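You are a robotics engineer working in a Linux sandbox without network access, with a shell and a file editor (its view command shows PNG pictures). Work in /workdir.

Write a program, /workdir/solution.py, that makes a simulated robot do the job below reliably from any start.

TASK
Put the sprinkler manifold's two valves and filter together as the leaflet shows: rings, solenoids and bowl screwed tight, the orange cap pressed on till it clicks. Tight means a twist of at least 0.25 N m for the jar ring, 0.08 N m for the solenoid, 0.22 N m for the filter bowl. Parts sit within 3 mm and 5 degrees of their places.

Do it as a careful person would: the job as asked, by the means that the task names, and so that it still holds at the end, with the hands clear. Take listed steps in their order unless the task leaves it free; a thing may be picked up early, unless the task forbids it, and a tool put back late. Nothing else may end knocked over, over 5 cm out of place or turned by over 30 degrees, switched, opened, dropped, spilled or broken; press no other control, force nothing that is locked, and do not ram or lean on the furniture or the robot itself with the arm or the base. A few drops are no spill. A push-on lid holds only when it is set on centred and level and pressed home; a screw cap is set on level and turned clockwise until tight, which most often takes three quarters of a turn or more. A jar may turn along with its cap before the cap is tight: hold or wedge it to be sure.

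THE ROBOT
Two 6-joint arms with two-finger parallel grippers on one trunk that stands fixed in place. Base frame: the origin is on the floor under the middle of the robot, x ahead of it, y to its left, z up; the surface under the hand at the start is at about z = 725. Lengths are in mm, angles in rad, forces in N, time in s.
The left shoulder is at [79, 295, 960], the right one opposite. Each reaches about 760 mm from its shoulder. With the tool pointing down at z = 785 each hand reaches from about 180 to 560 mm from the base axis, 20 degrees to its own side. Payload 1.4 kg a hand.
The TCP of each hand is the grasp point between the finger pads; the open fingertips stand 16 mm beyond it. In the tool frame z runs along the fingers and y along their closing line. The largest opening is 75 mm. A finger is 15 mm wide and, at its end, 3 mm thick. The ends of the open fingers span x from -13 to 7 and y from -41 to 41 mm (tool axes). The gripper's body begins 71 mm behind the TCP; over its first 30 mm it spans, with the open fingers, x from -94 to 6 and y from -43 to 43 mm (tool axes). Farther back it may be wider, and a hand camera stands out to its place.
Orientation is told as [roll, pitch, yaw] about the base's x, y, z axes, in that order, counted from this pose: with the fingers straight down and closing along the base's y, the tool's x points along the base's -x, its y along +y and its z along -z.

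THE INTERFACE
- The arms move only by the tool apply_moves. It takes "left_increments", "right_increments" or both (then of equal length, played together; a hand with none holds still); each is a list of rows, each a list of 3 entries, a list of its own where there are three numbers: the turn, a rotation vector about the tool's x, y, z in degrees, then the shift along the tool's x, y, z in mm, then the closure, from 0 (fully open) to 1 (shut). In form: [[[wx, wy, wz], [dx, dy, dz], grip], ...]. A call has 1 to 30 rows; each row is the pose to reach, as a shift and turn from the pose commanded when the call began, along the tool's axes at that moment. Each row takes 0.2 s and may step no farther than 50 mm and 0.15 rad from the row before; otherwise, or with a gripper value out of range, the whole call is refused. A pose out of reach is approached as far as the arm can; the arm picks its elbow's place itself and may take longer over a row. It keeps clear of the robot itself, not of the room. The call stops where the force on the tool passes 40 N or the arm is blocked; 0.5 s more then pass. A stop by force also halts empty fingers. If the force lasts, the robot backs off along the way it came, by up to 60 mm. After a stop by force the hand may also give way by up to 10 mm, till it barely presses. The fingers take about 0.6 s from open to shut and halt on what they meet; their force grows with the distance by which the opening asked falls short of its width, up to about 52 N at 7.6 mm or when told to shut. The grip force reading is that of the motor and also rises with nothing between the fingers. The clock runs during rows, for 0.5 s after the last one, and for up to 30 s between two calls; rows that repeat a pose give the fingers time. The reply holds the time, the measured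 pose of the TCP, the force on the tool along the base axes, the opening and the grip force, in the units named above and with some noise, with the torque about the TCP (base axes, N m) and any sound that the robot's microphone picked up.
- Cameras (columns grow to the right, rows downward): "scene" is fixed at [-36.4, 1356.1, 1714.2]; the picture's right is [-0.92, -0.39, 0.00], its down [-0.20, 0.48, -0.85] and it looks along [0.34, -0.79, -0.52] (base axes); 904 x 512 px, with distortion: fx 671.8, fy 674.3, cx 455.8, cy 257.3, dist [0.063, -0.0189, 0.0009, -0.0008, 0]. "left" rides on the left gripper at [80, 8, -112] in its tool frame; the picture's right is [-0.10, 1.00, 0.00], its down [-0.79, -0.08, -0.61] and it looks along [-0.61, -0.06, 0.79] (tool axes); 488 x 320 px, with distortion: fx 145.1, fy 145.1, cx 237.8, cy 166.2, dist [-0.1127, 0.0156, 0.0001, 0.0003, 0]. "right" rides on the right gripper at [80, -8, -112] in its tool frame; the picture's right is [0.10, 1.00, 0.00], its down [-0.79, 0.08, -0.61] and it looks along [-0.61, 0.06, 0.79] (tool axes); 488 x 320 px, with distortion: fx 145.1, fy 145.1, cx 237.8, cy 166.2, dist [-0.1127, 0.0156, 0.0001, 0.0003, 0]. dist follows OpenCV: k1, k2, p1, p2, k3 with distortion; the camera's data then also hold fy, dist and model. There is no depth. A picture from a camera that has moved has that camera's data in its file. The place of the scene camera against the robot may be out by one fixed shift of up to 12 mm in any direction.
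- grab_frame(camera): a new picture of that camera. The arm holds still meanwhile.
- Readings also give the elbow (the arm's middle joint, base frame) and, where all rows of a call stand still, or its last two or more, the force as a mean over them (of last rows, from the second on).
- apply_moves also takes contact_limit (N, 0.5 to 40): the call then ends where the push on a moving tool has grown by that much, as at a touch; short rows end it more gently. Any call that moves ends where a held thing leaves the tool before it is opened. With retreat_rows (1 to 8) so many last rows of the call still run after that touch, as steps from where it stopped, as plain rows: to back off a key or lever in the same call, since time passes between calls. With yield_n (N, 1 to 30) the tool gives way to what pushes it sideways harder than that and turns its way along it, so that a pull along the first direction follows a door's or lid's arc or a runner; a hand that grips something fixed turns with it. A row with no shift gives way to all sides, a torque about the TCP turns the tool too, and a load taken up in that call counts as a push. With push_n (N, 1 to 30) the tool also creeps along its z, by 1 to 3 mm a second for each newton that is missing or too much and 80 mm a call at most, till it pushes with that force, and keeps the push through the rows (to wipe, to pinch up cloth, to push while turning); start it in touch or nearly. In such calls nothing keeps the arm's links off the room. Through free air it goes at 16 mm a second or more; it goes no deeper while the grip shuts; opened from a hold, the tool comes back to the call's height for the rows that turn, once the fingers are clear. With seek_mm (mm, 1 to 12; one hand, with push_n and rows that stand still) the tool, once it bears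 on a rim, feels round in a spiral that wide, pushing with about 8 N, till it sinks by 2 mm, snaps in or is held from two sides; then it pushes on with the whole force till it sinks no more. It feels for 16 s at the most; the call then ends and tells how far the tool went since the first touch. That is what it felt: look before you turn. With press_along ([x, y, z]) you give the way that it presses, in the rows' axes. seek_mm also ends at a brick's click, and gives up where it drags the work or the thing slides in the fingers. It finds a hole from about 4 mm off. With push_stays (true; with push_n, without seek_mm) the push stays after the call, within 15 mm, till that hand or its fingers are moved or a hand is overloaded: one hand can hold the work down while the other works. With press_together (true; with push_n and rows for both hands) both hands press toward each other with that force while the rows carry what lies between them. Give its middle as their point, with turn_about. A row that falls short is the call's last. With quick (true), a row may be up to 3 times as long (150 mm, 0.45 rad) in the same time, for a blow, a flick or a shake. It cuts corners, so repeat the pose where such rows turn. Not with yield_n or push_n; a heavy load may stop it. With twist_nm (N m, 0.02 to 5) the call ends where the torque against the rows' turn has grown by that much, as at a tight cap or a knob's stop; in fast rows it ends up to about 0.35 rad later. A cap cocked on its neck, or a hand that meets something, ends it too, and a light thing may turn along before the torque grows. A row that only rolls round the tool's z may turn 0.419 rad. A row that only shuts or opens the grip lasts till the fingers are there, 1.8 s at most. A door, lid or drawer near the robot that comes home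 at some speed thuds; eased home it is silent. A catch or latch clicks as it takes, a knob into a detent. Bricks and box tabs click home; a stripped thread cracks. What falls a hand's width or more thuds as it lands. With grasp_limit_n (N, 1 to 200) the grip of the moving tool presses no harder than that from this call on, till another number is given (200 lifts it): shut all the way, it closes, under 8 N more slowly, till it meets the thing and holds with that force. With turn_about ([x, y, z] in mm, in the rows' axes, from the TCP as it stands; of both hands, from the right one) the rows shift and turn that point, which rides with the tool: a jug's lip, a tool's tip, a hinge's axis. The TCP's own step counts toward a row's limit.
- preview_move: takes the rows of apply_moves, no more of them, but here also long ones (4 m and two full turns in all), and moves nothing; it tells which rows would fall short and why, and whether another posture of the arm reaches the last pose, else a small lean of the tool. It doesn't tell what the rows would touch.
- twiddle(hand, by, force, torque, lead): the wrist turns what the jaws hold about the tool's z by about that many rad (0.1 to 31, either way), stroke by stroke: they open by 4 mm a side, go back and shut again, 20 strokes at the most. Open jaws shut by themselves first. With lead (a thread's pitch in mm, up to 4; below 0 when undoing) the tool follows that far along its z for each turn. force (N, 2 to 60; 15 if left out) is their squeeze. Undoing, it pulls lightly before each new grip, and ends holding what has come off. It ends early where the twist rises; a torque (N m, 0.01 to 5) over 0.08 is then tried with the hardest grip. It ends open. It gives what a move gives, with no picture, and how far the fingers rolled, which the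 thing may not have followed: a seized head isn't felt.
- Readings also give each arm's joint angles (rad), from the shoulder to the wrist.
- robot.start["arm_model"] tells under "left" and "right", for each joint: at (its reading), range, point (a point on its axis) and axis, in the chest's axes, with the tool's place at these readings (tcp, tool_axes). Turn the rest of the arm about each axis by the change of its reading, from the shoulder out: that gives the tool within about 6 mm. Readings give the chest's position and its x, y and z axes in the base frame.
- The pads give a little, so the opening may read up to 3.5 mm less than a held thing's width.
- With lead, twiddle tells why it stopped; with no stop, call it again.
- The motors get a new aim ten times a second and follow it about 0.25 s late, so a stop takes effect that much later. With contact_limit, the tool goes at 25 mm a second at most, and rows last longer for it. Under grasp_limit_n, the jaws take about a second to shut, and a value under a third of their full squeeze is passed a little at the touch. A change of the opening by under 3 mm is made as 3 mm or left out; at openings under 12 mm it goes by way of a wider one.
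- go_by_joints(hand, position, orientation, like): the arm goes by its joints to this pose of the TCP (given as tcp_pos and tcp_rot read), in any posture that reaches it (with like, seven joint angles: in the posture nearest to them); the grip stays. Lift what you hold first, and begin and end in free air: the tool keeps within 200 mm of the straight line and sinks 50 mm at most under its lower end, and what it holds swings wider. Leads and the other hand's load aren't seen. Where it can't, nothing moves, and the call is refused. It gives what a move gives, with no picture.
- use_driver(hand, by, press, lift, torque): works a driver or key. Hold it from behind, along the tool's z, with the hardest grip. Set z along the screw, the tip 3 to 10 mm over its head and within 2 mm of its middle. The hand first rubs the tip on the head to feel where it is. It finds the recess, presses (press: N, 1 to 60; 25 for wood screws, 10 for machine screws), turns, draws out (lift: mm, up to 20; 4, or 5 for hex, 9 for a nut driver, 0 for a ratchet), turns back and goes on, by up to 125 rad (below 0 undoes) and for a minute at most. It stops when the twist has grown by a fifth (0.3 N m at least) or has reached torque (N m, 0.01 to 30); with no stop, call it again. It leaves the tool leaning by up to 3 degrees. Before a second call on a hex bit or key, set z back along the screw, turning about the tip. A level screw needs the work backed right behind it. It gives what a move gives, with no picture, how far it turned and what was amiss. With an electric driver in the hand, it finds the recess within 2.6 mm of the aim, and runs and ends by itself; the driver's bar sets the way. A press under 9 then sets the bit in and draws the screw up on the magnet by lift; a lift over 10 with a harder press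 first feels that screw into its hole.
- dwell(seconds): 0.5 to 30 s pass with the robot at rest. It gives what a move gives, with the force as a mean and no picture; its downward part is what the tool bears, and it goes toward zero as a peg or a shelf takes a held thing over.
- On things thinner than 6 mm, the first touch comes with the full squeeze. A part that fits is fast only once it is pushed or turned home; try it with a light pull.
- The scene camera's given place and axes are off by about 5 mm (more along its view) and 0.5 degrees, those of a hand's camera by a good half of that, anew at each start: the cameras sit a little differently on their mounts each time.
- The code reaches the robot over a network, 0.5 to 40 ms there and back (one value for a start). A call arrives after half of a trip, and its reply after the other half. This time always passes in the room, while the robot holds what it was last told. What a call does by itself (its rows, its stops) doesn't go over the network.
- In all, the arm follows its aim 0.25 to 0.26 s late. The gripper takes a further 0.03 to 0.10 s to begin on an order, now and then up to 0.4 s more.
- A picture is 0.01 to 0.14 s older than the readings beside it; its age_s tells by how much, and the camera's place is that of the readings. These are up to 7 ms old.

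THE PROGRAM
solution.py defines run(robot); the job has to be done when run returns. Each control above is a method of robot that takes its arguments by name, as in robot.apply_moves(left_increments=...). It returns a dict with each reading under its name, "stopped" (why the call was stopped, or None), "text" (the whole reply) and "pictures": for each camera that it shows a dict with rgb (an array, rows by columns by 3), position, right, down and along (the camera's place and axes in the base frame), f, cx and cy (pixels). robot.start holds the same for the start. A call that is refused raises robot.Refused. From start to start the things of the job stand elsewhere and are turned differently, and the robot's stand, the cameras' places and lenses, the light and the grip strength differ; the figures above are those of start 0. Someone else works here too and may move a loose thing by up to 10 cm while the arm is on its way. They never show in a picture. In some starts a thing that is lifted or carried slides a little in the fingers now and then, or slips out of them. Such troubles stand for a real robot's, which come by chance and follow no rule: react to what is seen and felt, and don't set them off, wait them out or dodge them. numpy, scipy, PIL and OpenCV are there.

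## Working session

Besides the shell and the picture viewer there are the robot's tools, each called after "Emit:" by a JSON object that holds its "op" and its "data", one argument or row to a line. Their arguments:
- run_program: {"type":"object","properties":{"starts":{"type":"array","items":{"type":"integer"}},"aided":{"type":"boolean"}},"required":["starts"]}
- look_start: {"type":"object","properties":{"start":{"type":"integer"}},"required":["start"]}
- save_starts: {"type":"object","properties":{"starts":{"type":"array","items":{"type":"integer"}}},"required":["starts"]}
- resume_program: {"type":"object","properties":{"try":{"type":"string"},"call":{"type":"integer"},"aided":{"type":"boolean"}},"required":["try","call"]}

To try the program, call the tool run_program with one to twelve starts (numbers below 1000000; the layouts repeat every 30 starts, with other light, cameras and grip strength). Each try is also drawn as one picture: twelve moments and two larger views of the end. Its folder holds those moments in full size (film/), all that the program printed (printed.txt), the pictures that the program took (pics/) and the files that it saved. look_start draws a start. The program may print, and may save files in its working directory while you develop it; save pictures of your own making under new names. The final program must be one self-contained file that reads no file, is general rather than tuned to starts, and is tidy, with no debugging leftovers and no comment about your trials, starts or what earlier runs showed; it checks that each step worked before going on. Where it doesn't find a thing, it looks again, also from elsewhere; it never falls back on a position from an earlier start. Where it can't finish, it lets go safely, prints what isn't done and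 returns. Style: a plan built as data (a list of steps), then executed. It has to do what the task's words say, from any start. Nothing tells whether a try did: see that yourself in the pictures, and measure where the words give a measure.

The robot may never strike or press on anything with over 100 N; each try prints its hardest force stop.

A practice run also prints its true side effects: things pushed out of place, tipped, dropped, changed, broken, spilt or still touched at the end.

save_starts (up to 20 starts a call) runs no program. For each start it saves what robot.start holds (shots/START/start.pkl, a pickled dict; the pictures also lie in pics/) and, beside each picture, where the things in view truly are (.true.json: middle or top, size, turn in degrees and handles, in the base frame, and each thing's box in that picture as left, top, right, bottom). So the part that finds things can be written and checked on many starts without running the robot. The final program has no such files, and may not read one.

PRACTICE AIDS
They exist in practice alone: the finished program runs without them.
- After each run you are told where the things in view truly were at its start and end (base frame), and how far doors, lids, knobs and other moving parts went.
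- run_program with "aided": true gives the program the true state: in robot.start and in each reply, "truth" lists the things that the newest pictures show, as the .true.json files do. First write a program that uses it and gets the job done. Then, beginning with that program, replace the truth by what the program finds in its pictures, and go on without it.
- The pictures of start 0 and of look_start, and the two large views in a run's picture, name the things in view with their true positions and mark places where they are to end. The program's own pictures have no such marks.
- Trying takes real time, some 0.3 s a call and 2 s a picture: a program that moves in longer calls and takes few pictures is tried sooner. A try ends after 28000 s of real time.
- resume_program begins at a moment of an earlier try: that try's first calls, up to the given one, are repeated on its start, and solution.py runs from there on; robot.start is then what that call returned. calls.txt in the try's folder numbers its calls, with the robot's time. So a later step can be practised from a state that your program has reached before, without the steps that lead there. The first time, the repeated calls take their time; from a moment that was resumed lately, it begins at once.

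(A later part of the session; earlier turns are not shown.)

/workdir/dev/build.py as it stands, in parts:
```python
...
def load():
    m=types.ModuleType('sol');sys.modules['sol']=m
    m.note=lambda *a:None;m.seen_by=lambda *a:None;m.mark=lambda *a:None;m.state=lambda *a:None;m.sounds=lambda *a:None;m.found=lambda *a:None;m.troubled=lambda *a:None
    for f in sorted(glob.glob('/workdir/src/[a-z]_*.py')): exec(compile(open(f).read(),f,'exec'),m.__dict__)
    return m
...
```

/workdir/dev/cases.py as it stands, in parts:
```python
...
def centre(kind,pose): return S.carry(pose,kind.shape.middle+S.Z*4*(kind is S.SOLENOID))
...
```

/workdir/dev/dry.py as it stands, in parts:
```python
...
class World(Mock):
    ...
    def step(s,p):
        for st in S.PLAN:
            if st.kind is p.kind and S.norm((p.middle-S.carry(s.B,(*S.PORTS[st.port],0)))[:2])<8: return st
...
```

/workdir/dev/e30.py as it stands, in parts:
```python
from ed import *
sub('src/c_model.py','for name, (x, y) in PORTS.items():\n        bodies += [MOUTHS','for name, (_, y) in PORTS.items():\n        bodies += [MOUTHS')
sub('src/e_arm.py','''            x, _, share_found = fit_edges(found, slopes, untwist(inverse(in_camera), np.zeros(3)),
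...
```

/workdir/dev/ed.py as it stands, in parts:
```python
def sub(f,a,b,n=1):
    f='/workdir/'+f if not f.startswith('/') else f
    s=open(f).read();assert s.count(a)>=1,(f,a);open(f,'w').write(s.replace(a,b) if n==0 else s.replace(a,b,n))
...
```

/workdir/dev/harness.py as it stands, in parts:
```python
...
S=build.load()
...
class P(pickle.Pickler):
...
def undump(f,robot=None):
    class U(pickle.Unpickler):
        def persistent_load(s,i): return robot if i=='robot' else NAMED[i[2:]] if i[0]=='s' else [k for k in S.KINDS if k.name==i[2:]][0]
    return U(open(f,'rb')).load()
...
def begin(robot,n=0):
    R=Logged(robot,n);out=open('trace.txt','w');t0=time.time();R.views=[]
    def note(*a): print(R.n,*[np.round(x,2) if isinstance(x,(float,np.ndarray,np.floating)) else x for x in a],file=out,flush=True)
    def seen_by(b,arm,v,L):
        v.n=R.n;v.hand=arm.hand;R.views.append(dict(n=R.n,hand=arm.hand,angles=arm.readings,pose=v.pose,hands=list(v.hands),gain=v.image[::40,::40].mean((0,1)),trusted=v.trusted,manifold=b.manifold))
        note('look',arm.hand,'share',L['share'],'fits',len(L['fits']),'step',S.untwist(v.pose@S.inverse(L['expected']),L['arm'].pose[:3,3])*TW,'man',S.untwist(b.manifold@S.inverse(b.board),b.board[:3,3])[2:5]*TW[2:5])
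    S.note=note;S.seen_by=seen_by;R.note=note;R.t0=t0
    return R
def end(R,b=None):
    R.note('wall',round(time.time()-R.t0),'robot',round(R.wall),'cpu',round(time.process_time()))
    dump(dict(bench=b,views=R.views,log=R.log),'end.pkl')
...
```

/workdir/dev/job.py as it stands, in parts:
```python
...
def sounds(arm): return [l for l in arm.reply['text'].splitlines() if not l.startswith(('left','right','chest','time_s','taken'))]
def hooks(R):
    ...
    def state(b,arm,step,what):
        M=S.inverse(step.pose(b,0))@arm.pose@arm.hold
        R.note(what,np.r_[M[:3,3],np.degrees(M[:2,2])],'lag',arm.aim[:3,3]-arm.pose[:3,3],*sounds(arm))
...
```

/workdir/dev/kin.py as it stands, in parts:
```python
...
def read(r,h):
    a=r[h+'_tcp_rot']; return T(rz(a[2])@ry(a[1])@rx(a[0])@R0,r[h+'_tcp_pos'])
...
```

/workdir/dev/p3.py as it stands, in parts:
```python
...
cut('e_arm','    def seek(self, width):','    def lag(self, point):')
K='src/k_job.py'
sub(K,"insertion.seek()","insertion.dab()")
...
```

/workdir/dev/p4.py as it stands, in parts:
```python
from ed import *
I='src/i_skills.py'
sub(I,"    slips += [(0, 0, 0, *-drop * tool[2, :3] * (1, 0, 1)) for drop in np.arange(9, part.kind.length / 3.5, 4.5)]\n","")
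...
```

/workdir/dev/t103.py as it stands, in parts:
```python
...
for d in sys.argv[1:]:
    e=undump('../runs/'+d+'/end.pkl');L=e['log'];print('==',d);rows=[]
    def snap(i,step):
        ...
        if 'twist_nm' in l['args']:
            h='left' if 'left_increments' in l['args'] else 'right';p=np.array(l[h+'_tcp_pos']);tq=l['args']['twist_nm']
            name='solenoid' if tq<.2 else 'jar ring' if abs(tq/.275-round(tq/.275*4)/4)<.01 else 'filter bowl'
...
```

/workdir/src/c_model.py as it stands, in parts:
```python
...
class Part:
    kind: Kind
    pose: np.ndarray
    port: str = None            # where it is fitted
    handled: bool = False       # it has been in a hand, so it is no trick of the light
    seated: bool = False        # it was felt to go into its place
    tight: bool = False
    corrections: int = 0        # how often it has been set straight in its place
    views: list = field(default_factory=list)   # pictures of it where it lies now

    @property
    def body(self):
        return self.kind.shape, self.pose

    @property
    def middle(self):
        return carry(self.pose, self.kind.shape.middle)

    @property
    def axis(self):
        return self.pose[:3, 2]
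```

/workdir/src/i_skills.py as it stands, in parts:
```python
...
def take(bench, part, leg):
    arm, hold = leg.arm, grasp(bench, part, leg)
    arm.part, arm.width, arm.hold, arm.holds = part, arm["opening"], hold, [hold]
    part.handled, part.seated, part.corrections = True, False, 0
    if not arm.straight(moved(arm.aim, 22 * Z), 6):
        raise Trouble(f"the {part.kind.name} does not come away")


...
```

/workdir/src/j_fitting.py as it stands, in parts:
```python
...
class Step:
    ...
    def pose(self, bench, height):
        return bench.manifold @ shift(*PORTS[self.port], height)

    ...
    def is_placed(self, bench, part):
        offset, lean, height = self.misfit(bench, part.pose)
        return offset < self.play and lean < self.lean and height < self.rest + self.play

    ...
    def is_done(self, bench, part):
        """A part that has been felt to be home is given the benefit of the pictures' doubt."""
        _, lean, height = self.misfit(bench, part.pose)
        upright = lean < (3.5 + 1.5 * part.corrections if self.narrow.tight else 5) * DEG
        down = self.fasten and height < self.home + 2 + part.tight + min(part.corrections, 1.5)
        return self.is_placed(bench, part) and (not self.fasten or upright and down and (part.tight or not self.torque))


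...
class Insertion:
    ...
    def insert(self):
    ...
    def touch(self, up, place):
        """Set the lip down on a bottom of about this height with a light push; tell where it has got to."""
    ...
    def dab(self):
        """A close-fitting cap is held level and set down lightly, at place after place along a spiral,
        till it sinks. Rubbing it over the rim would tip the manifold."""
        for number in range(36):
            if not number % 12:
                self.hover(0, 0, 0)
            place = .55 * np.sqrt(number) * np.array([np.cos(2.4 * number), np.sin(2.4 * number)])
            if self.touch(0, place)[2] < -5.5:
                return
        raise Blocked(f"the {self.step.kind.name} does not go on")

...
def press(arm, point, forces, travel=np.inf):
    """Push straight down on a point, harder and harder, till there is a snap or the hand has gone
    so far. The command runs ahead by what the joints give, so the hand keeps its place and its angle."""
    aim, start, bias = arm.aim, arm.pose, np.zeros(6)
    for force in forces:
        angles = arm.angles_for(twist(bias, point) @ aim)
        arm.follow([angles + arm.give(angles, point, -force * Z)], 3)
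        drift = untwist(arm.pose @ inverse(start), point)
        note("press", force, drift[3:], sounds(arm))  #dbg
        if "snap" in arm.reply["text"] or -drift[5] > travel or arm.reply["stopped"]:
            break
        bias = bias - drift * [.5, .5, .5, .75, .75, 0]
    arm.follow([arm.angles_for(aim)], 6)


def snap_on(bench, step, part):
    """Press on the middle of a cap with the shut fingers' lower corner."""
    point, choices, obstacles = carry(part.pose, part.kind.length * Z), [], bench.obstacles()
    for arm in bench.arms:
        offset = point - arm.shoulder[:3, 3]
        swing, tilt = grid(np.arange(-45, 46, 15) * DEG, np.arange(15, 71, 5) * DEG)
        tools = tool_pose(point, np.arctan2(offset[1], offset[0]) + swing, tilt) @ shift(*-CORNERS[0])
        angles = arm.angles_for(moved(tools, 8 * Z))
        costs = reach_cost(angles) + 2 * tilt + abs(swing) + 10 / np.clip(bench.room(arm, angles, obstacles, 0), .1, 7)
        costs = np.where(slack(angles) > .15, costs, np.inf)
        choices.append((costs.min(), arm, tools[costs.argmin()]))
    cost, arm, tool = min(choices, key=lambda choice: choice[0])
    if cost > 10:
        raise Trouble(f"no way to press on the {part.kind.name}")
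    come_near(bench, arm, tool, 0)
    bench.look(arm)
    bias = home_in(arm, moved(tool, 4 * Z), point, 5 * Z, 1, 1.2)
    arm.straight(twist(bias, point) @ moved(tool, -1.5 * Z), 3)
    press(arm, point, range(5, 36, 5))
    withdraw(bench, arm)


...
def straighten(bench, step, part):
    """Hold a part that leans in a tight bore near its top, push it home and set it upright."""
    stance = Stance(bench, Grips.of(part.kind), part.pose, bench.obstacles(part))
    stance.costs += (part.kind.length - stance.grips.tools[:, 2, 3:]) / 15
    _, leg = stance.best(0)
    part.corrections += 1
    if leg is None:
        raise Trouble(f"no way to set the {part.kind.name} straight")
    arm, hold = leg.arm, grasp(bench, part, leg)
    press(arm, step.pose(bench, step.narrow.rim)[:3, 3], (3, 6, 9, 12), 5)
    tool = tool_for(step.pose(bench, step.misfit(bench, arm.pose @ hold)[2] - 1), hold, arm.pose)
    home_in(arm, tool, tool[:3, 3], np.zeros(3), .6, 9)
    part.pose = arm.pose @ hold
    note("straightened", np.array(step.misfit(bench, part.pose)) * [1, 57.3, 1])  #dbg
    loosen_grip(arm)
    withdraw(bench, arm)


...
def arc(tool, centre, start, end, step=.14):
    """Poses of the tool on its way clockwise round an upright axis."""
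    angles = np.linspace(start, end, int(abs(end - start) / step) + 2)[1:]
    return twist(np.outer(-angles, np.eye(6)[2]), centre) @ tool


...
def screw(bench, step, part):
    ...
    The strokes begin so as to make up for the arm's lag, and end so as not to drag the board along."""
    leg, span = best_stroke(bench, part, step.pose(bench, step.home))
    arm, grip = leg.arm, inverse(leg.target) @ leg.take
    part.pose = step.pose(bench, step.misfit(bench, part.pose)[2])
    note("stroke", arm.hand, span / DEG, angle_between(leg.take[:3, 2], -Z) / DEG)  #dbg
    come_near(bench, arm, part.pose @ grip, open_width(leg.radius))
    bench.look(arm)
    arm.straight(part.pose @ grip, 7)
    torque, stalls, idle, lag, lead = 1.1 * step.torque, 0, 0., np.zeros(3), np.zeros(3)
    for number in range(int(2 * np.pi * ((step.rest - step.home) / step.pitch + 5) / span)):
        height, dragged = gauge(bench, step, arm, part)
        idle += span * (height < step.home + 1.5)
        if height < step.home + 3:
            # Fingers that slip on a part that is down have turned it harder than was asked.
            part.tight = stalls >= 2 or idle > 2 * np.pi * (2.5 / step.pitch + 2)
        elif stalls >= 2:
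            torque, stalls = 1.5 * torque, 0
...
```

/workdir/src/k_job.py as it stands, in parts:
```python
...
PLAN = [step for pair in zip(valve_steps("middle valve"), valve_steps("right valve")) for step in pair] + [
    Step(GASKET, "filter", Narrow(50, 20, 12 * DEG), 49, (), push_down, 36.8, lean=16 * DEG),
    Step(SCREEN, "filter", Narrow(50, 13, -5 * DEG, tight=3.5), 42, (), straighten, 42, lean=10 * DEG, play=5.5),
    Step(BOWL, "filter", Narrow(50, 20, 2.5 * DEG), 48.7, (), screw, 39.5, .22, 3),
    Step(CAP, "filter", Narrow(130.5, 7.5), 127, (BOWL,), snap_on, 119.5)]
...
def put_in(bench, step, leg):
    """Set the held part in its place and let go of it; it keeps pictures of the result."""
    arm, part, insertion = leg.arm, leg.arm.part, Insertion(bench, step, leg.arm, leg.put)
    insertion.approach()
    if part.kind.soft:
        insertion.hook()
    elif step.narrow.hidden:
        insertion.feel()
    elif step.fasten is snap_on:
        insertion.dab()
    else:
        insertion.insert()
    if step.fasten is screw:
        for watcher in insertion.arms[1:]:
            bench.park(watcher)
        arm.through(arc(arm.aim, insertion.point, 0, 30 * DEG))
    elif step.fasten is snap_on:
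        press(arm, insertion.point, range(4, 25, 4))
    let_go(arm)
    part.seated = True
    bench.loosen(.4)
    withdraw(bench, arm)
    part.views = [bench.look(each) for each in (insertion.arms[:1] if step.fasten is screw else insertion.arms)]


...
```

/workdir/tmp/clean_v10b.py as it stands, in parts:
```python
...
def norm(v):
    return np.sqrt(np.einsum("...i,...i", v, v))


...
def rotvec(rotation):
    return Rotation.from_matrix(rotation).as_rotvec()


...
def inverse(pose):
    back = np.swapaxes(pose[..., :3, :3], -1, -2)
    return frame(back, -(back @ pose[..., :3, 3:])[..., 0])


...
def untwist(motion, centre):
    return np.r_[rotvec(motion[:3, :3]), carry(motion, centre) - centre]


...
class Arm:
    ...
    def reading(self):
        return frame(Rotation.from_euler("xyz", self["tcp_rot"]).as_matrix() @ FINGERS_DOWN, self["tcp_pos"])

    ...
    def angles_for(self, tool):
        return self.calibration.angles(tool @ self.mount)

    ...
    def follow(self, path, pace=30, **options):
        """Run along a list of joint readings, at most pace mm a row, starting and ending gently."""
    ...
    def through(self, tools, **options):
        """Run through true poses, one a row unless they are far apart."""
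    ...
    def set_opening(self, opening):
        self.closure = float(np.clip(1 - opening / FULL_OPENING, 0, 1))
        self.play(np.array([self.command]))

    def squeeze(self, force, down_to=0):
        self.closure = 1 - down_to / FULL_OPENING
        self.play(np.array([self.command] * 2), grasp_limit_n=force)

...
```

```bash
cd /workdir/dev; for d in ../runs/035_*; do echo "== $d"; awk '/BEGIN 1 orange|BEGIN.*orange/{p=1} p' $d/trace.txt | grep -E 'touch|press|STEP|TROUBLE' | tail -14 | cut -c1-170; done 2>&1 | head -190
```

```text
== ../runs/035_start100
271 touch [-1.18  1.68] [ -1.95   1.47 128.31  -0.11  -0.24] lag [ -3.82  -6.69 -18.2 ]
274 touch [-0.27 -2.11] [  1.23  -1.1  127.71   0.09  -0.24] lag [ -3.85  -6.51 -17.61]
278 touch [1.68 1.42] [  0.12   2.56 126.93   0.22  -0.01] lag [ -3.95  -6.63 -18.56]
282 touch [-2.27  0.09] [ -0.94  -1.63 128.19  -0.16  -0.26] lag [ -3.84  -5.67 -18.61]
286 touch [ 1.66 -1.64] [  1.85   0.45 126.53  -0.1   -0.34] lag [ -3.04  -7.08 -18.17]
290 touch [-0.11  2.39] [ -0.49   1.62 127.72  -0.44  -0.24] lag [ -4.15  -5.86 -18.1 ]
294 touch [-1.57 -1.89] [ -0.1   -1.4  128.19  -0.57  -0.55] lag [ -3.06  -6.27 -18.22]
297 touch [2.5  0.34] [  1.93   1.15 123.34   0.15   0.11] lag [ -3.43  -4.58 -13.98]
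298 press 4 [-0.74 -0.5  -2.23] []
299 press 8 [-2.08  0.72 -6.56] []
300 press 12 [-0.74 -1.3  -9.53] []
301 press 16 [ -1.5   -0.55 -11.96] []
302 press 20 [ -1.5    0.46 -14.63] ['heard: snap']
308 STEP orange cap filter [  0.7    3.19 118.32] 0
== ../runs/035_start104
182 STEP orange cap filter [350.58  90.01  -7.54] 0
206 touch [0. 0.] [  0.22   0.55 125.01  -0.39   0.14] lag [ -5.98   1.81 -10.24]
210 touch [-0.41  0.37] [  0.2   -0.52 125.77  -0.07   0.14] lag [ -6.01   2.75 -10.24]
214 touch [ 0.07 -0.77] [ -0.36  -1.11 125.86  -0.43   0.02] lag [ -6.4    2.75 -10.52]
218 touch [0.58 0.76] [  0.5    1.13 126.15   0.02   0.05] lag [ -6.33   2.54 -10.77]
222 touch [-1.08 -0.19] [  0.11   0.28 125.97  -0.39   0.09] lag [ -6.69   2.68 -11.1 ]
226 touch [ 1.04 -0.66] [  0.52   0.29 124.06   0.43  -0.31] lag [ -5.86   1.89 -10.32]
227 press 4 [-0.29  0.75 -3.93] []
228 press 8 [-0.48  0.76 -5.56] []
229 press 12 [-1.17 -0.03 -7.02] []
230 press 16 [-0.83  1.52 -8.86] []
231 press 20 [ -0.62   2.69 -10.94] []
232 press 24 [ -1.71   1.38 -13.44] []
238 STEP orange cap filter [  0.33   3.08 120.06] 0
== ../runs/035_start120
168 STEP orange cap filter [381.27   0.    -0.3 ] 0
191 touch [0. 0.] [ -0.66   0.82 124.43   0.11  -0.18] lag [-6.41  0.56 -7.36]
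192 press 4 [-0.46 -0.64 -4.01] []
193 press 8 [-0.03  1.46 -6.84] []
194 press 12 [-1.18  0.4  -7.66] []
195 press 16 [-1.97 -1.05 -9.75] []
196 press 20 [ -2.31   0.36 -12.11] ['heard: snap']
202 STEP orange cap filter [  0.34   0.68 118.64] 0
== ../runs/035_start13
179 STEP orange cap filter [415.29   0.   -11.86] 0
205 touch [0. 0.] [ -0.61  -0.51 122.38   0.13   0.13] lag [-6.97  0.48 -3.66]
206 press 4 [-0.88  0.44 -3.74] []
207 press 8 [-1.62  0.57 -5.57] []
208 press 12 [-1.06 -0.02 -7.08] []
209 press 16 [-1.62 -0.66 -9.89] ['heard: snap']
215 STEP orange cap filter [  0.41   0.79 119.57] 0
== ../runs/035_start143
167 STEP orange cap filter [351.72  90.01  -7.61] 0
192 touch [0. 0.] [  1.34   0.85 126.67  -0.6   -0.29] lag [ -2.61  -1.28 -11.82]
196 touch [-0.41  0.37] [  1.32   0.13 126.68  -1.33   0.01] lag [ -3.14  -2.06 -13.39]
200 touch [ 0.07 -0.77] [  1.95  -0.62 120.46  -0.29   1.46] lag [-2.15 -1.22 -7.32]
201 press 4 [ 0.51 -0.47 -2.34] []
202 press 8 [ 0.58 -0.98 -3.41] []
203 press 12 [ 0.18 -0.67 -5.01] []
204 press 16 [ 0.05 -0.57 -5.95] []
205 press 20 [ 0.17 -0.36 -7.61] []
206 press 24 [ -0.69  -1.46 -10.45] []
212 STEP orange cap filter [  1.37   1.41 120.75] 0
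== ../runs/035_start15
155 STEP orange cap filter [364.25   0.   -11.9 ] 0
179 touch [0. 0.] [  1.15  -0.35 123.01  -0.25   0.13] lag [-7.98 -1.09 -3.49]
180 press 4 [-1.29 -0.19 -4.43] []
181 press 8 [-0.97 -1.29 -5.62] []
182 press 12 [-1.27 -0.65 -7.15] []
183 press 16 [-1.65 -2.31 -9.64] ['heard: snap']
189 STEP orange cap filter [  0.75   1.23 119.28] 0
== ../runs/035_start17
171 STEP orange cap filter [378.49   1.66   0.01] 0
193 touch [0. 0.] [ -0.4   -0.72 122.95   0.28   0.13] lag [-4.68 -0.59 -1.95]
194 press 4 [-0.27 -0.26 -3.69] []
195 press 8 [-0.39 -0.58 -4.35] []
196 press 12 [-0.87  0.43 -5.68] []
197 press 16 [-0.78 -0.49 -7.59] ['heard: snap']
203 STEP orange cap filter [  0.38   1.69 119.48] 0
== ../runs/035_start18
169 STEP orange cap filter [321.43   0.   -11.81] 0
194 touch [0. 0.] [  1.58  -0.35 128.72  -0.36   0.13] lag [ -6.68   4.32 -12.38]
197 touch [-0.41  0.37] [ -0.21   1.35 127.22   0.19   0.02] lag [-5.17  3.16 -9.8 ]
200 touch [ 0.07 -0.77] [ -0.33   0.46 126.83   0.3   -0.08] lag [ -5.27   2.79 -10.55]
203 touch [0.58 0.76] [  0.92   1.25 127.23   0.23  -0.12] lag [ -5.22   3.09 -10.97]
206 touch [-1.08 -0.19] [ -2.15   2.33 122.     0.91  -0.43] lag [-4.35  2.14 -4.99]
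207 press 4 [-0.48 -0.09 -1.88] []
208 press 8 [-0.83  0.57 -3.45] []
209 press 12 [-0.55  1.8  -5.44] []
210 press 16 [-1.67  1.63 -8.39] ['heard: snap']
216 STEP orange cap filter [  0.76   1.54 119.33] 0
== ../runs/035_start21
171 STEP orange cap filter [304.18   0.   -12.18] 0
194 touch [0. 0.] [ -1.2    0.6  128.36   0.02   0.02] lag [-5.21  0.97 -9.76]
198 touch [-0.41  0.37] [  3.4   -1.33 129.87  -0.62   0.42] lag [ -8.52   2.44 -11.07]
202 touch [ 0.07 -0.77] [ -0.94  -0.17 128.35   0.42  -0.19] lag [-6.05  0.67 -8.65]
205 touch [0.58 0.76] [  1.38  -0.98 130.06  -0.45   0.23] lag [ -6.8    2.45 -10.05]
209 touch [-1.08 -0.19] [ -1.73   1.23 126.39   0.07  -0.01] lag [-6.34 -0.21 -5.36]
213 touch [ 1.04 -0.66] [  4.9   -3.05 129.91  -0.97   0.59] lag [-10.     2.9  -12.07]
217 touch [-0.35  1.3 ] [ -2.15   1.11 124.41   0.88  -0.17] lag [-5.34  2.05 -5.14]
218 press 4 [-0.53 -0.4  -3.87] []
219 press 8 [-0.49  0.68 -5.43] []
220 press 12 [-1.23 -0.05 -6.76] []
221 press 16 [-2.56 -0.04 -8.49] []
222 press 20 [ -2.72   0.64 -10.35] ['heard: snap']
228 STEP orange cap filter [  0.27   1.43 119.17] 0
== ../runs/035_start5
170 STEP orange cap filter [317.38   0.    -0.37] 0
195 touch [0. 0.] [ -1.14   0.73 123.85   0.32  -0.16] lag [-4.06  1.01 -4.33]
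196 press 4 [-0.4   0.53 -4.31] []
197 press 8 [-0.71  0.44 -5.45] []
198 press 12 [-0.81 -0.35 -6.66] []
199 press 16 [-0.52  1.24 -7.67] []
200 press 20 [-1.82  1.06 -9.67] ['heard: snap']
206 STEP orange cap filter [  0.36   1.26 119.31] 0
== ../runs/035_start53
174 STEP orange cap filter [350.74  90.01  -7.69] 0
201 touch [0. 0.] [  2.15  -0.94 119.06  -0.73   1.46] lag [-2.13 -0.36 -5.69]
202 press 4 [ 0.51 -0.49 -2.14] []
203 press 8 [ 0.46 -0.37 -3.5 ] []
204 press 12 [ 0.38 -0.77 -4.84] []
205 press 16 [ 0.25 -1.06 -6.18] []
206 press 20 [ 0.16 -1.36 -7.16] []
207 press 24 [ -1.43   0.08 -10.15] []
213 STEP orange cap filter [  0.72   1.44 120.59] 0
== ../runs/035_start7
283 touch [ 1.94 -0.42] [  1.53   1.22 125.47   0.17  -0.04] lag [ -4.57  -2.1  -12.45]
287 touch [-1.18  1.68] [ -1.58  -0.   127.7   -0.12  -0.13] lag [ -4.66  -0.99 -12.65]
290 touch [-0.27 -2.11] [  1.9   -1.19 126.59  -0.18  -0.24] lag [ -4.99  -2.15 -12.65]
293 touch [1.68 1.42] [  0.58   1.51 125.76  -0.36  -0.29] lag [ -4.38  -0.82 -12.14]
296 touch [-2.27  0.09] [ -0.43  -1.92 127.36  -0.4   -0.34] lag [ -5.6   -1.   -13.68]
299 touch [ 1.66 -1.64] [  1.93   0.02 125.35  -0.31  -0.17] lag [ -3.81  -1.74 -12.8 ]
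303 touch [-0.11  2.39] [ -1.55   2.51 127.77  -0.3   -0.19] lag [ -5.08  -1.25 -14.38]
307 touch [-1.57 -1.89] [  1.03  -1.68 127.56  -0.48  -0.5 ] lag [ -4.79  -1.71 -13.8 ]
311 touch [2.5  0.34] [  0.86   1.76 124.36   0.04   0.05] lag [ -3.66  -2.03 -12.12]
312 press 4 [-0.86 -1.47 -4.37] []
313 press 8 [-1.91 -1.13 -9.35] []
314 press 12 [  0.62  -0.89 -11.67] []
315 press 16 [  0.01  -1.41 -14.05] ['heard: snap']
321 STEP orange cap filter [  0.71   1.36 119.27] 0
```

```bash
cd /workdir/dev; cat ../runs/037*/trace.txt | grep -E 'RAMP|back|fwd' | cut -c1-150; cat harness.py; cat ed.py; cat build.py
```

```text
207 RAMP filter bowl as left 168.0 gripped 168.0
208 back 45 hand 46.2 M -0.36 base -0.06 net -0.29 past -1.0 
209 back 42 hand 43.2 M -0.32 base -0.06 net -0.26 past -4.0 
210 back 39 hand 40.3 M -0.32 base -0.04 net -0.28 past -7.0 
211 back 36 hand 37.3 M -0.28 base -0.09 net -0.19 past -10.0 
212 back 33 hand 33.8 M -0.28 base -0.04 net -0.24 past -13.0 
213 back 30 hand 30.6 M -0.19 base -0.03 net -0.16 past -16.0 
214 back 27 hand 28.2 M -0.05 base -0.07 net 0.02 past -19.0 
215 back 24 hand 24.9 M -0.14 base -0.04 net -0.10 past -22.0 
216 back 21 hand 21.7 M -0.06 base -0.04 net -0.02 past -25.0 
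217 back 18 hand 19.0 M -0.08 base -0.07 net -0.00 past -28.0 
218 back 15 hand 15.7 M -0.06 base -0.05 net -0.01 past -31.0 
219 back 12 hand 12.4 M -0.07 base -0.03 net -0.04 past -34.0 
220 back 9 hand 9.9 M -0.07 base -0.02 net -0.05 past -37.0 
221 back 6 hand 7.0 M -0.04 base -0.03 net -0.01 past -39.0 
222 back 3 hand 4.0 M -0.07 base -0.05 net -0.02 past -43.0 
223 back 0 hand 1.2 M -0.10 base -0.04 net -0.06 past -45.0 
224 fwd 3 hand 3.1 M 0.03 base -0.02 net 0.05 past -43.0 
225 fwd 6 hand 5.2 M 0.09 base 0.05 net 0.04 past -41.0 
226 fwd 9 hand 8.1 M 0.03 base 0.01 net 0.02 past -38.0 
227 fwd 12 hand 10.8 M 0.05 base 0.03 net 0.01 past -35.0 
228 fwd 15 hand 13.9 M 0.10 base 0.02 net 0.08 past -32.0 
229 fwd 18 hand 17.1 M 0.08 base 0.04 net 0.04 past -29.0 
230 fwd 21 hand 20.0 M 0.11 base 0.07 net 0.04 past -26.0 
231 fwd 24 hand 22.7 M 0.10 base 0.02 net 0.08 past -23.0 
232 fwd 27 hand 25.7 M 0.12 base 0.06 net 0.06 past -20.0 
233 fwd 30 hand 28.4 M 0.12 base 0.06 net 0.06 past -18.0 
234 fwd 33 hand 31.7 M 0.18 base 0.04 net 0.14 past -15.0 
235 fwd 36 hand 34.3 M 0.21 base 0.04 net 0.17 past -12.0 
236 fwd 39 hand 37.3 M 0.26 base 0.04 net 0.22 past -9.0 
237 fwd 42 hand 40.2 M 0.23 base 0.06 net 0.17 past -6.0 
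238 fwd 45 hand 43.0 M 0.27 base 0.07 net 0.20 past -3.0 
239 fwd 48 hand 45.7 M 0.34 base 0.05 net 0.29 past -1.0 
240 fwd 51 hand 48.6 M 0.32 base 0.09 net 0.23 past 2.0 
241 fwd 54 hand 51.7 M 0.42 base 0.05 net 0.37 past 5.0 
242 fwd 57 hand 53.6 M 0.69 base 0.05 net 0.64 past 6.0 
243 fwd 60 hand 55.9 M 0.69 base 0.06 net 0.63 past 6.0 
244 fwd 63 hand 59.5 M 0.62 base 0.03 net 0.59 past 6.0 
245 fwd 66 hand 63.4 M 0.39 base 0.05 net 0.34 past 6.0 
246 fwd 69 hand 67.0 M 0.25 base 0.09 net 0.16 past 6.0 
247 fwd 72 hand 69.3 M 0.51 base 0.05 net 0.46 past 6.0 
248 fwd 75 hand 71.6 M 0.65 base 0.07 net 0.58 past 6.0 
249 fwd 78 hand 74.8 M 0.60 base 0.07 net 0.53 past 6.0 
import sys,os,time,pickle,traceback,io,json
os.environ.setdefault('OMP_NUM_THREADS','1')
import numpy as np,cv2
import build
np.set_printoptions(precision=2,suppress=True,linewidth=220)
S=build.load()
class Logged:
    """wraps the robot: counts calls, keeps readings and truth"""
    def __init__(s,robot,n=0):
        s.r=robot;s.start=robot.start;s.Refused=robot.Refused;s.n=n;s.log=[];s.truth=robot.start.get('truth');s.wall=0
    def __getattr__(s,name):
        if name.startswith('__'): raise AttributeError(name)
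        f=getattr(s.r,name)
        def call(**k):
            s.n+=1;t=time.time();r=f(**k);s.wall+=time.time()-t
            if r.get('truth'): s.truth=r['truth']
            s.log.append(dict({a:b for a,b in r.items() if a!='pictures'},n=s.n,call=name,args=k));s.lastpic=r.get('pictures') or getattr(s,'lastpic',None)
            return r
        return call
class P(pickle.Pickler):
    def persistent_id(s,o):
        if isinstance(o,Logged): return 'robot'
        if isinstance(o,S.Kind): return 'k:'+o.name
        if isinstance(o,(S.Lathe,S.Box)) and id(o) in SHAPES: return 's:'+SHAPES[id(o)]
    def reducer_override(s,o):
        if isinstance(o,S.View):
            d=dict(o.__dict__,colours=None);d['image']=cv2.imencode('.png',np.clip(o.image*.8+.5,0,255).astype(np.uint8))[1]
            return mkview,(d,)
        return NotImplemented
def mkview(d):
    v=S.View.__new__(S.View);v.__dict__.update(d);v.image=cv2.imdecode(d['image'],-1).astype(np.float32)/.8;return v
def named():
    d={'k'+k.name:k.shape for k in S.KINDS};d['link']=S.LINK
    d.update({f'f{i}':x for i,x in enumerate(S.FINGER_SHAPES)});d.update({f'p{i}':x[0] for i,x in enumerate(S.PALM)});return d
NAMED=named();SHAPES={id(v):k for k,v in NAMED.items()}
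def dump(o,f): P(open(f,'wb')).dump(o)
def undump(f,robot=None):
    class U(pickle.Unpickler):
        def persistent_load(s,i): return robot if i=='robot' else NAMED[i[2:]] if i[0]=='s' else [k for k in S.KINDS if k.name==i[2:]][0]
    return U(open(f,'rb')).load()
def gam(im,g=.7): return (255*(np.clip(im,0,255)/255.)**g).astype(np.uint8)
def closeup(v,c,half,px=300,bodies=(),others=None):
    o=v.eye;z=S.unit(np.array(c)-o);x=S.unit(np.cross(z,S.Z+1e-3));y=np.cross(z,x);d=S.norm(c-o)
    g=(np.arange(px)-px/2+.5)*half*2/px;Xs=c+g[None,:,None]*x+g[:,None,None]*y
    im=gam(cv2.remap(v.image,v.project(Xs).astype(np.float32),None,cv2.INTER_CUBIC))
    for k,(sh,M) in enumerate(bodies):
        Pn=S.carry(M,sh.outline(S.carry(S.inverse(M),o))[0]);vis=S.cast(list(bodies),o,S.unit(Pn-o))[0]>S.norm(Pn-o)-1
        q=Pn[vis]-o;u=np.c_[q@x,q@y]/(q@z)[:,None]*d*px/2/half+px/2-.5
        for a in u[(abs(u)<2000).all(1)]: cv2.circle(im,tuple(np.round(a*16).astype(int)),10,[(0,255,0),(255,0,255),(0,255,255)][min(k,2)],-1,cv2.LINE_AA,4)
    return im
def overlay(v,bodies,s=2):
    im=cv2.resize(gam(v.image),None,fx=s,fy=s,interpolation=cv2.INTER_CUBIC)
    for sh,M in bodies:
        Pn=S.carry(M,sh.outline(S.carry(S.inverse(M),v.eye))[0]);vis=S.cast(list(bodies),v.eye,S.unit(Pn-v.eye))[0]>S.norm(Pn-v.eye)-1
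        u=v.project(Pn[vis])
        for a in u[v.shows(u)]: cv2.circle(im,tuple(np.round(((a+.5)*s-.5)*16).astype(int)),9,(0,255,0),-1,cv2.LINE_AA,4)
    return np.ascontiguousarray(im[::-1,::-1])
def sheet(ims,cols,name,labels=None):
    ims=[np.ascontiguousarray(i).copy() for i in ims]
    if labels is not None:
        for i,l in zip(ims,labels): cv2.putText(i,str(l),(3,14),0,.45,(255,255,255),3);cv2.putText(i,str(l),(3,14),0,.45,(200,0,0),1)
    while len(ims)%cols: ims.append(ims[0]*0)
    cv2.imwrite(name if '/' in name or name.endswith('g') else f'/workdir/tmp/{name}.png',np.vstack([np.hstack(ims[k:k+cols]) for k in range(0,len(ims),cols)])[...,::-1])
TW=np.array([57.3]*3+[1]*3)
def begin(robot,n=0):
    R=Logged(robot,n);out=open('trace.txt','w');t0=time.time();R.views=[]
    def note(*a): print(R.n,*[np.round(x,2) if isinstance(x,(float,np.ndarray,np.floating)) else x for x in a],file=out,flush=True)
    def seen_by(b,arm,v,L):
        v.n=R.n;v.hand=arm.hand;R.views.append(dict(n=R.n,hand=arm.hand,angles=arm.readings,pose=v.pose,hands=list(v.hands),gain=v.image[::40,::40].mean((0,1)),trusted=v.trusted,manifold=b.manifold))
        note('look',arm.hand,'share',L['share'],'fits',len(L['fits']),'step',S.untwist(v.pose@S.inverse(L['expected']),L['arm'].pose[:3,3])*TW,'man',S.untwist(b.manifold@S.inverse(b.board),b.board[:3,3])[2:5]*TW[2:5])
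    S.note=note;S.seen_by=seen_by;R.note=note;R.t0=t0
    return R
def end(R,b=None):
    R.note('wall',round(time.time()-R.t0),'robot',round(R.wall),'cpu',round(time.process_time()))
    dump(dict(bench=b,views=R.views,log=R.log),'end.pkl')
def truth_of(i):
    T={}
    for c in ['scene','left','right']:
        for t in json.load(open(f'/workdir/shots/{i%30}/pics/000_{c}.true.json'))['things']:
            if 'size' in t: T[(t['name'],tuple(t['centre']))]=t
    return list(T.values())
KIND={k.name:k for k in S.KINDS};KIND['flush cap']=S.CAP
def true_pose(t):
    """truth gives no heading for the axis of a lying part: yaw is that of its x or y axis"""
    k=KIND[t['name']];c=np.array(t['centre'],float);h=np.radians(t['yaw']);tl=np.radians(t['tilt'])
    L=54 if k is S.SOLENOID else k.length
    return [S.frame(S.turn(S.Z,h+d)@S.turn(S.Y,tl),c)@S.shift(z=-L/2) for d in (np.arange(24)*np.pi/12 if 3<t['tilt']<177 else [0])]
def seed_parts(b,views,truth):
    T={(t['name'],tuple(t['centre'])):t for t in truth if 'size' in t and t['name'] in KIND}
    g=[t for t in T.values() if t['name']=='gasket'][0]['centre'];b.W=b.board@S.inverse(S.shift(g[0]+8,g[1]+212,737))
    for t in T.values():
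        k=KIND[t['name']];c=S.carry(b.W,t['centre']);V=sorted([v for v in views if v.shows(v.project(c),8)],key=lambda v:S.norm(v.eye-c))[:5];best=[]
        for M in true_pose(t):
            M=b.W@M
            if views:
                m,_,sh=S.fit_bodies(V,[(k.shape,M)],b.all_but(),c,S.spread(.03 if t['tilt']%180 else 1e-4,(.7,.7,.3)),(3,));best.append((sh,m@M))
            else: best.append((np.random.rand(),M))
        b.parts.append(S.Part(k,max(best,key=lambda a:a[0])[1],views=V))
    b.surveyed=True
def sub(f,a,b,n=1):
    f='/workdir/'+f if not f.startswith('/') else f
    s=open(f).read();assert s.count(a)>=1,(f,a);open(f,'w').write(s.replace(a,b) if n==0 else s.replace(a,b,n))
def cut(f,a,b,new=''):
    p=f'/workdir/src/{f}.py';s=open(p).read();i=s.index(a);j=s.index(b,i) if b else len(s);open(p,'w').write(s[:i]+new+s[j:])
"""python build.py  -> writes solution.py (final, debug lines stripped) ; load() -> module with debug lines"""
import glob,sys,types,re
def source(debug):
    parts=[open(f).read() for f in sorted(glob.glob('/workdir/src/[a-z]_*.py'))]
    s='\n\n'.join(parts)
    return s if debug else ''.join(l for l in s.splitlines(True) if not l.rstrip().endswith('#dbg'))
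def load():
    m=types.ModuleType('sol');sys.modules['sol']=m
    m.note=lambda *a:None;m.seen_by=lambda *a:None;m.mark=lambda *a:None;m.state=lambda *a:None;m.sounds=lambda *a:None;m.found=lambda *a:None;m.troubled=lambda *a:None
    for f in sorted(glob.glob('/workdir/src/[a-z]_*.py')): exec(compile(open(f).read(),f,'exec'),m.__dict__)
    return m
if __name__=='__main__': open('/workdir/solution.py','w').write(source(False))
```

```bash
cd /workdir/dev; cat > t104.py <<'E'
from harness import *
import sys,glob,re
for d in sorted(glob.glob('../runs/'+sys.argv[1]+'*')):
    L={l['n']:l for l in undump(d+'/end.pkl')['log']};out=[]
    T=open(d+'/trace.txt').read();T=T[T.rindex('orange cap filter t'):]
    for m in re.finditer(r'^(\d+) press (\d+) \[(.*?)\] (.*)$',T,re.M):
        l=L[int(m[1])];h='left' if 'left_increments' in l['args'] else 'right'
        out.append(f"{m[2]}:{l[h+'_wrist_force'][2]:.0f}N/{float(m[3].split()[2]):.0f}"+('*' if 'snap' in m[4] else '')+('STOP' if l['stopped'] else ''))
    z=[t['centre'][2] for l in L.values() if l.get('truth') for t in l['truth'] if t['name']=='flush cap' and 'centre' in t][-1:]
    print(d[8:],' '.join(out),z,[x[7:] for l in L.values() for x in l['text'].splitlines() if x.startswith('heard')][-4:])
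E
python t104.py 035; grep -n "CORNERS" ../src/*.py; sed -n 1,140p ../src/h_plan.py
```

```text
035_start100 4:3N/-2 8:5N/-7 12:10N/-10 16:13N/-12 20:18N/-15* [864.0] ['snap']
035_start104 4:4N/-4 8:7N/-6 12:11N/-7 16:15N/-9 20:20N/-11 24:23N/-13 [865.0] []
035_start120 4:2N/-4 8:6N/-7 12:8N/-8 16:12N/-10 20:17N/-12* [864.0] ['snap']
035_start13 4:2N/-4 8:3N/-6 12:9N/-7 16:14N/-10* [864.0] ['snap']
035_start143 4:6N/-2 8:9N/-3 12:15N/-5 16:18N/-6 20:23N/-8 24:25N/-10 [865.0] []
035_start15 4:2N/-4 8:4N/-6 12:11N/-7 16:12N/-10* [864.0] ['snap']
035_start17 4:0N/-4 8:4N/-4 12:10N/-6 16:12N/-8* [864.0] ['snap']
035_start18 4:1N/-2 8:6N/-3 12:10N/-5 16:12N/-8* [864.0] ['snap']
035_start21 4:2N/-4 8:6N/-5 12:8N/-7 16:12N/-8 20:19N/-10* [864.0] ['snap']
035_start5 4:3N/-4 8:8N/-5 12:8N/-7 16:10N/-8 20:14N/-10* [864.0] ['snap']
035_start53 4:5N/-2 8:10N/-4 12:14N/-5 16:18N/-6 20:22N/-7 24:24N/-10 [865.0] []
035_start7 4:3N/-4 8:6N/-9 12:12N/-12 16:12N/-14* [865.0] ['snap', 'pop']
../src/e_arm.py:30:HAND_CORNERS = np.array([(x, y, z, 29) for x, y, z in product((-86, -2), (-40, 40), (-76, -95))]
../src/e_arm.py:76:    beyond = carry(link_frames(angles, frame())[-1], HAND_CORNERS[:, :3])[..., ::2] - CROSSBAR
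../src/e_arm.py:77:    room = norm(np.maximum(beyond, 0)) + np.minimum(beyond.max(-1), 0) - HAND_CORNERS[:, 3]
../src/h_plan.py:4:CORNERS = np.array([(6.5, 0, 16), (-6, 0, 16), (-94, 43, -69), (-94, -43, -69), (6, 45, -48), (6, -45, -48),
../src/h_plan.py:18:        tips = carry(tool, CORNERS[:2])
../src/h_plan.py:41:    low, high = sorted(carry(tool, CORNERS[:2]), key=lambda corner: corner[2])
../src/h_plan.py:105:            lowest = (upward[..., :3] @ CORNERS.T).min(-1) + upward[..., 3]
../src/j_fitting.py:286:        tools = tool_pose(point, np.arctan2(offset[1], offset[0]) + swing, tilt) @ shift(*-CORNERS[0])
../src/j_fitting.py:312:    tool = moved(rotation, point - min(carry(rotation, CORNERS[:2]), key=lambda corner: corner[2]))
# ---------------------------------------------------------------- planning grips and regrips

ROLLS = np.arange(36) * 10 * DEG
CORNERS = np.array([(6.5, 0, 16), (-6, 0, 16), (-94, 43, -69), (-94, -43, -69), (6, 45, -48), (6, -45, -48),
                    (105, 22, -105), (105, -22, -105), (-80, 0, -115)])


def open_width(radius):
    return min(2 * radius + 13, FULL_OPENING)


def band_grips(kind):
    """Grips across a part's round bands: the tool's pose on the part, half the width held and a cost."""
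    for (radius, low, high), tilt, beyond in product(kind.bands, np.arange(-180, 180, 5) * DEG, (3.5, 7, 11, 16)):
        # The fingertips reach that far beyond the part's axis.
        beyond = min(beyond, radius - .9) if beyond < 4 else beyond
        tool, forward = tool_pose(np.zeros(3), 0., tilt), 1 if tilt >= 0 else -1
        tips = carry(tool, CORNERS[:2])
        heights = np.arange(low - 10, high + 10, max((high - low) / 25, .5)) - tips[:, 2].mean()
        tools = shift(forward * (beyond - (forward * tips[:, 0]).max()), 0, heights) @ tool
        line = np.arange(low + .125, high, .25)
        x, _, z = np.moveaxis(carry(inverse(tools), np.outer(line, Z)), -1, 0)
        inset = np.minimum.reduce([16 - z, 6.5 - x, x + 9, (x - np.interp(z, *FINGER.T[:2])) * .7, z + 15])
        touch = np.clip(inset / 4, 0, 1)
        length = touch.sum(1) / 4 + 1e-6
        balls = hand_balls(2 * radius)
        points = carry(tools, balls[:, :3])
        margin = (kind.shape.distance(points, radius + .5) - balls[:, 3]).min(1)
        good = np.flatnonzero((margin > 1.2) & (kind.shape.distance(points) - balls[:, 3] > -.2).all(1)
                              & (length > min(2.4, .15 * (high - low))))
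        cost = (8 / np.clip(length, 1.5, 18) + abs(touch @ line / (4 * length) - kind.length / 2) / 60
                + 4 / np.clip(inset.max(1), 1.5, 7) + 3 / np.clip(margin, 1.2, 5))
        if len(good):
            for i in sorted({good[cost[good].argmin()], *good[np.linspace(0, len(good) - 1, 5).round().astype(int)]}):
                yield tools[i], radius, cost[i]


def tips_at(place, tilt):
    """The tool's pose with the lowest stretch of the fingertips just above a place."""
    tool = tool_pose(np.zeros(3), 0., tilt)
    low, high = sorted(carry(tool, CORNERS[:2]), key=lambda corner: corner[2])
    return moved(tool, place - low - (high - low) * [1, 1, 0] * np.interp(abs(tilt), (0, 30 * DEG), (.5, .12)))


def wall_grips(kind):
    """A soft ring stays round when it is held by its wall."""
    half = np.ptp(kind.shape.corners[:, 0]) / 2
    for tilt, side in product(np.arange(-20, 61, 5) * DEG, (1, -1)):
        yield tips_at((0, side * (kind.radius - half), .7), tilt), half, 2 * abs(tilt)


def pinches(kind):
    """Grips across a soft ring, with the fingers reaching well below it."""
    for tilt in np.arange(-30, 41, 5) * DEG:
        yield tips_at((0, 0, -6.8), tilt), kind.radius, 3 * abs(tilt - 20 * DEG)


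def end_grips(kind):
    """Grips on the two ends of a short part that lies along a wall."""
    for side, aside, beyond in product((1, -1), (-4, -2, 0, 2, 4), (1.5, 3, 5)):
        tool = frame(turn(X, side * 90 * DEG), kind.shape.middle) @ shift(-aside, 0, beyond - 16)
        yield tool, kind.length / 2, abs(aside) / 4 + 4 / beyond


class Grips:
    """The ways to hold a kind of part, but for the roll about its axis."""

    def __init__(self, grips):
        self.tools, self.radii, self.costs = (np.array(a) for a in zip(*grips))
        self.costs -= self.costs.min()
        # A slant about these axes lowers the edge near the hand or, held by the wall, the edge across from it.
        aside, ahead = np.sign(self.tools[:, 1:2, 3].round(3)), np.sign(self.tools[:, :1, 2])
        self.slant_axes = np.where(aside, aside * X, -ahead * Y)

    @staticmethod
    @cache
    def of(kind):
        return Grips(wall_grips(kind) if kind.soft else band_grips(kind))


def way_out(tools):
    """The direction in which open fingers leave a part: up and back, square to the closing line."""
    closing = tools[..., :3, 1]
    return unit(Z - closing * closing[..., 2:] - .5 * tools[..., :3, 2])


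def reach_cost(angles):
    spare = slack(angles)
    return np.where(spare > .06, .06 / np.maximum(spare, .06) + .1 * norm(angles[..., 4:]) ** 2, np.inf)


class Stance:
    """A pose of a part, with the cost of each grip and roll for each arm. The costs are first
    guessed from reach alone; those that matter are then checked against the obstacles."""

    def __init__(self, bench, grips, pose, obstacles, wanted=None, toll=0., sweep=0, slants=(0,), rise=22):
        self.bench, self.grips, self.pose, self.obstacles, self.toll = bench, grips, pose, obstacles, toll
        self.rolled = pose @ frame(turn(Z, ROLLS))
        self.costs = np.full((2, len(self.grips.costs), len(ROLLS)), np.inf, np.float32)
        self.checked = np.zeros(self.costs.shape[:2], bool)
        self.sweep, self.slants, self.rise = sweep, slants, rise
        for a, arm in enumerate(bench.arms):
            chosen = np.flatnonzero(np.ones(len(self.grips.costs)) if wanted is None else wanted[a])
            upward = np.einsum("rj,gjk->grk", self.rolled[:, 2], self.grips.tools[chosen])
            lowest = (upward[..., :3] @ CORNERS.T).min(-1) + upward[..., 3]
            g, r = np.nonzero((lowest > BOARD_TOP - BOARD_THICK + .3) & (upward[..., 2] < -.15))
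            tools = np.array([self.tools(chosen[g], r, slant) for slant in slants])
            angles = arm.angles_for(tools)
            needed, *wished = reach_cost(angles)
            self.costs[a, chosen[g], r] = (needed + np.minimum(sum(wished), 1.5) + 3 * tools[0, :, 2, 1] ** 2
                                           + arm.dislike(angles[0]))
        self.least = self.with_sweep(self.costs).min(-1)

    def tools(self, g, r, slant=0):
        grips = self.grips.tools[g]
        if slant and grips.size:
            grips = frame(Rotation.from_rotvec(slant * self.grips.slant_axes[g]).as_matrix()) @ grips
        return self.rolled[r] @ grips

    def with_sweep(self, costs):
        """A part that is to be screwed must also be free to turn clockwise for some way."""
        return np.max([np.roll(costs, k, -1) for k in range(self.sweep + 1)], 0)

    def check(self, a, g):
        arm, rolls = self.bench.arms[a], np.flatnonzero(np.isfinite(self.costs[a, g]))
        tools, radius = np.array([self.tools(g, rolls, slant) for slant in self.slants]), self.grips.radii[g]
        back = moved(tools[0], 25 * way_out(tools[0]))
        balls = np.vstack([hand_balls(open_width(radius)), finger_balls(2 * radius)])
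        tips = balls[:, 2] > 5
        room = gaps(self.obstacles, carry(tools, balls[:, :3]), balls[:, 3], 10).min(0)
        at_tips = room[:, tips].min(1)
        elsewhere = np.minimum(room[:, ~tips].min(1),
                               gaps(self.obstacles, carry(back, balls[:, :3]), balls[:, 3], 10).min(1))
        penalty = 1 / np.clip(at_tips, .1, 4) + 5 / np.maximum(elsewhere, .1) - .75
        spare = slack(arm.angles_for(np.array([back, moved(tools[0], self.rise * Z)]))).min(0)
        free = (at_tips > .3) & (elsewhere > 2) & (spare > .03)
        self.costs[a, g, rolls] += np.where(free, penalty, np.inf)
        self.least[a, g], self.checked[a, g] = self.with_sweep(self.costs[a, g]).min(), True

    def tool(self, a, g):
```

```bash
cd /workdir/dev; PYTHONPATH=. python - <<'E'
from ed import *
f='src/j_fitting.py'
sub(f,'''        return self.is_placed(bench, part) and (not self.fasten or upright and down and (part.tight or not self.torque))
''','''        firm = part.tight or self.fasten not in (screw, snap_on)
        return self.is_placed(bench, part) and (not self.fasten or upright and down and firm)
''')
sub(f,'''            if self.touch(0, place)[2] < -5.5:
                return
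''','''            if self.touch(0, place)[2] < -5:
                press(self.arm, self.point, (3, 6, 9))
                state(self.bench, self.arm, self.step, "touch pushed")  #dbg
                if self.depth > 7.5:
                    return
''')
sub(f,'''    """Push straight down on a point, harder and harder, till there is a snap or the hand has gone
    so far. The command runs ahead by what the joints give, so the hand keeps its place and its angle."""''',
'''    """Push straight down on a point, harder and harder, till the hand has gone so far; tell whether a
    snap ended it. The command runs ahead by what the joints give, so the hand keeps its place and its angle."""''')
sub(f,'''        drift = untwist(arm.pose @ inverse(start), point)
        note("press", force, drift[3:], sounds(arm))  #dbg
        if "snap" in arm.reply["text"] or -drift[5] > travel or arm.reply["stopped"]:
            break
        bias = bias - drift * [.5, .5, .5, .75, .75, 0]
    arm.follow([arm.angles_for(aim)], 6)
''','''        drift, snapped = untwist(arm.pose @ inverse(start), point), "snap" in arm.reply["text"]
        note("press", force, drift[3:], sounds(arm))  #dbg
        if snapped or -drift[5] > travel or arm.reply["stopped"]:
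            break
        bias = bias - drift * [.5, .5, .5, .75, .75, 0]
    arm.follow([arm.angles_for(aim)], 6)
    return snapped
''')
sub(f,'''    """Press on the middle of a cap with the shut fingers' lower corner."""''',
'''    """Press on the middle of a cap with the shut fingers' lower corner till it clicks. A cap that
    bears the full push twice in silence has clicked before."""''')
sub(f,'''    press(arm, point, range(5, 36, 5))
''','''    part.corrections += 1
    part.tight = press(arm, point, range(6, 39, 4)) or part.corrections > 1
''')
sub(f,'torque, stalls, idle, lag, lead = 1.1 * step.torque,','torque, stalls, idle, lag, lead = 1.8 * step.torque,')
sub('src/k_job.py','''    elif step.fasten is snap_on:
        press(arm, insertion.point, range(4, 25, 4))
''','')
sub('src/i_skills.py','part.handled, part.seated, part.corrections = True, False, 0','part.handled, part.seated, part.tight, part.corrections = True, False, False, 0')
sub('src/c_model.py','''    tight: bool = False
    corrections: int = 0        # how often it has been set straight in its place''','''    tight: bool = False         # it was felt to be screwed tight, or heard to click
    corrections: int = 0        # how often it has been set straight or pressed in its place''')
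E
cat > e38.py <<'E'
from job import *
def probe(R,arm,part,name,span):
    D=S.DEG;say=S.note;aim=arm.aim;centre=part.pose[:3,3];start=arm.pose;w=arm['opening']
    def yaw():
        T=[t for t in R.truth if t['name']==name and 'centre' in t];t=min(T,key=lambda t:S.norm(t['centre'][:2]-centre[:2])) if T else None
        return t['yaw'] if t else np.nan
    def go(a):
        t=S.arc(aim,centre,0,a*D,9)[-1];arm.through([t,t,t,t]);p=arm.reading[:3,3];c=p+(centre-arm.pose[:3,3])
        M=np.array(arm['moment'])+np.cross(p-c,arm['wrist_force'])/1000
        return -S.rotvec((arm.pose@S.inverse(start))[:3,:3])[2]/D,M[2],yaw(),' '.join(sounds(arm))
    A=list(range(2,17,2));base={a:go(a) for a in A};go(-2);go(0);y0=yaw();arm.squeeze(part.kind.squeeze);say('RAMP',name,'as left',y0,'gripped',yaw())
    for a in A: r=go(a);say('fwd',a,'hand %.1f net %.2f'%(r[0],r[1]-base[a][1]),'past',(y0-r[2]+180)%360-180,r[3])
    arm.through([arm.pose]);arm.set_opening(w);go(0)
def run(robot):
    R=begin(robot);hooks(R);inner=S.withdraw
    def withdraw(b,arm):
        f=sys._getframe(1)
        if f.f_code.co_name=='screw' and f.f_locals['part'].tight:
            probe(R,arm,f.f_locals['part'],f.f_locals['part'].kind.name,f.f_locals['span'])
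        inner(b,arm)
    S.withdraw=withdraw
    valve=int(robot.start['left_tcp_pos'][0])%3==0
    S.PLAN[:]=(S.PLAN[:12:2] if valve else [])+S.PLAN[14:]
    try: S.run(R)
    except Exception: R.note('CRASH',traceback.format_exc())
    finally: R.views=[];end(R,R.__dict__.get('b'))
E
python build.py; python lint.py; cp ../solution.py ../tmp/clean_v11.py
python - <<'E'
import pickle
print([(i,int(pickle.load(open(f'/workdir/shots/{i}/start.pkl','rb'))['left_tcp_pos'][0])%3==0) for i in range(30)])
E
cat > ../solution.py <<'E'
import sys; sys.path.insert(0,'/workdir/dev')
import e38
def run(robot): e38.run(robot)
E
nproc
```

```text
UNDEFINED self in top
UNDEFINED bench in top
UNDEFINED part in top
unused global run
unused local snap_on 2287 {'step'}
unused local outline 227 {'eye'}
unused attrs []
long lines 0 131
[(0, True), (1, False), (2, False), (3, False), (4, True), (5, False), (6, True), (7, True), (8, True), (9, False), (10, False), (11, True), (12, True), (13, False), (14, True), (15, False), (16, False), (17, False), (18, False), (19, True), (20, False), (21, False), (22, True), (23, True), (24, False), (25, True), (26, True), (27, True), (28, False), (29, False)]
2
```

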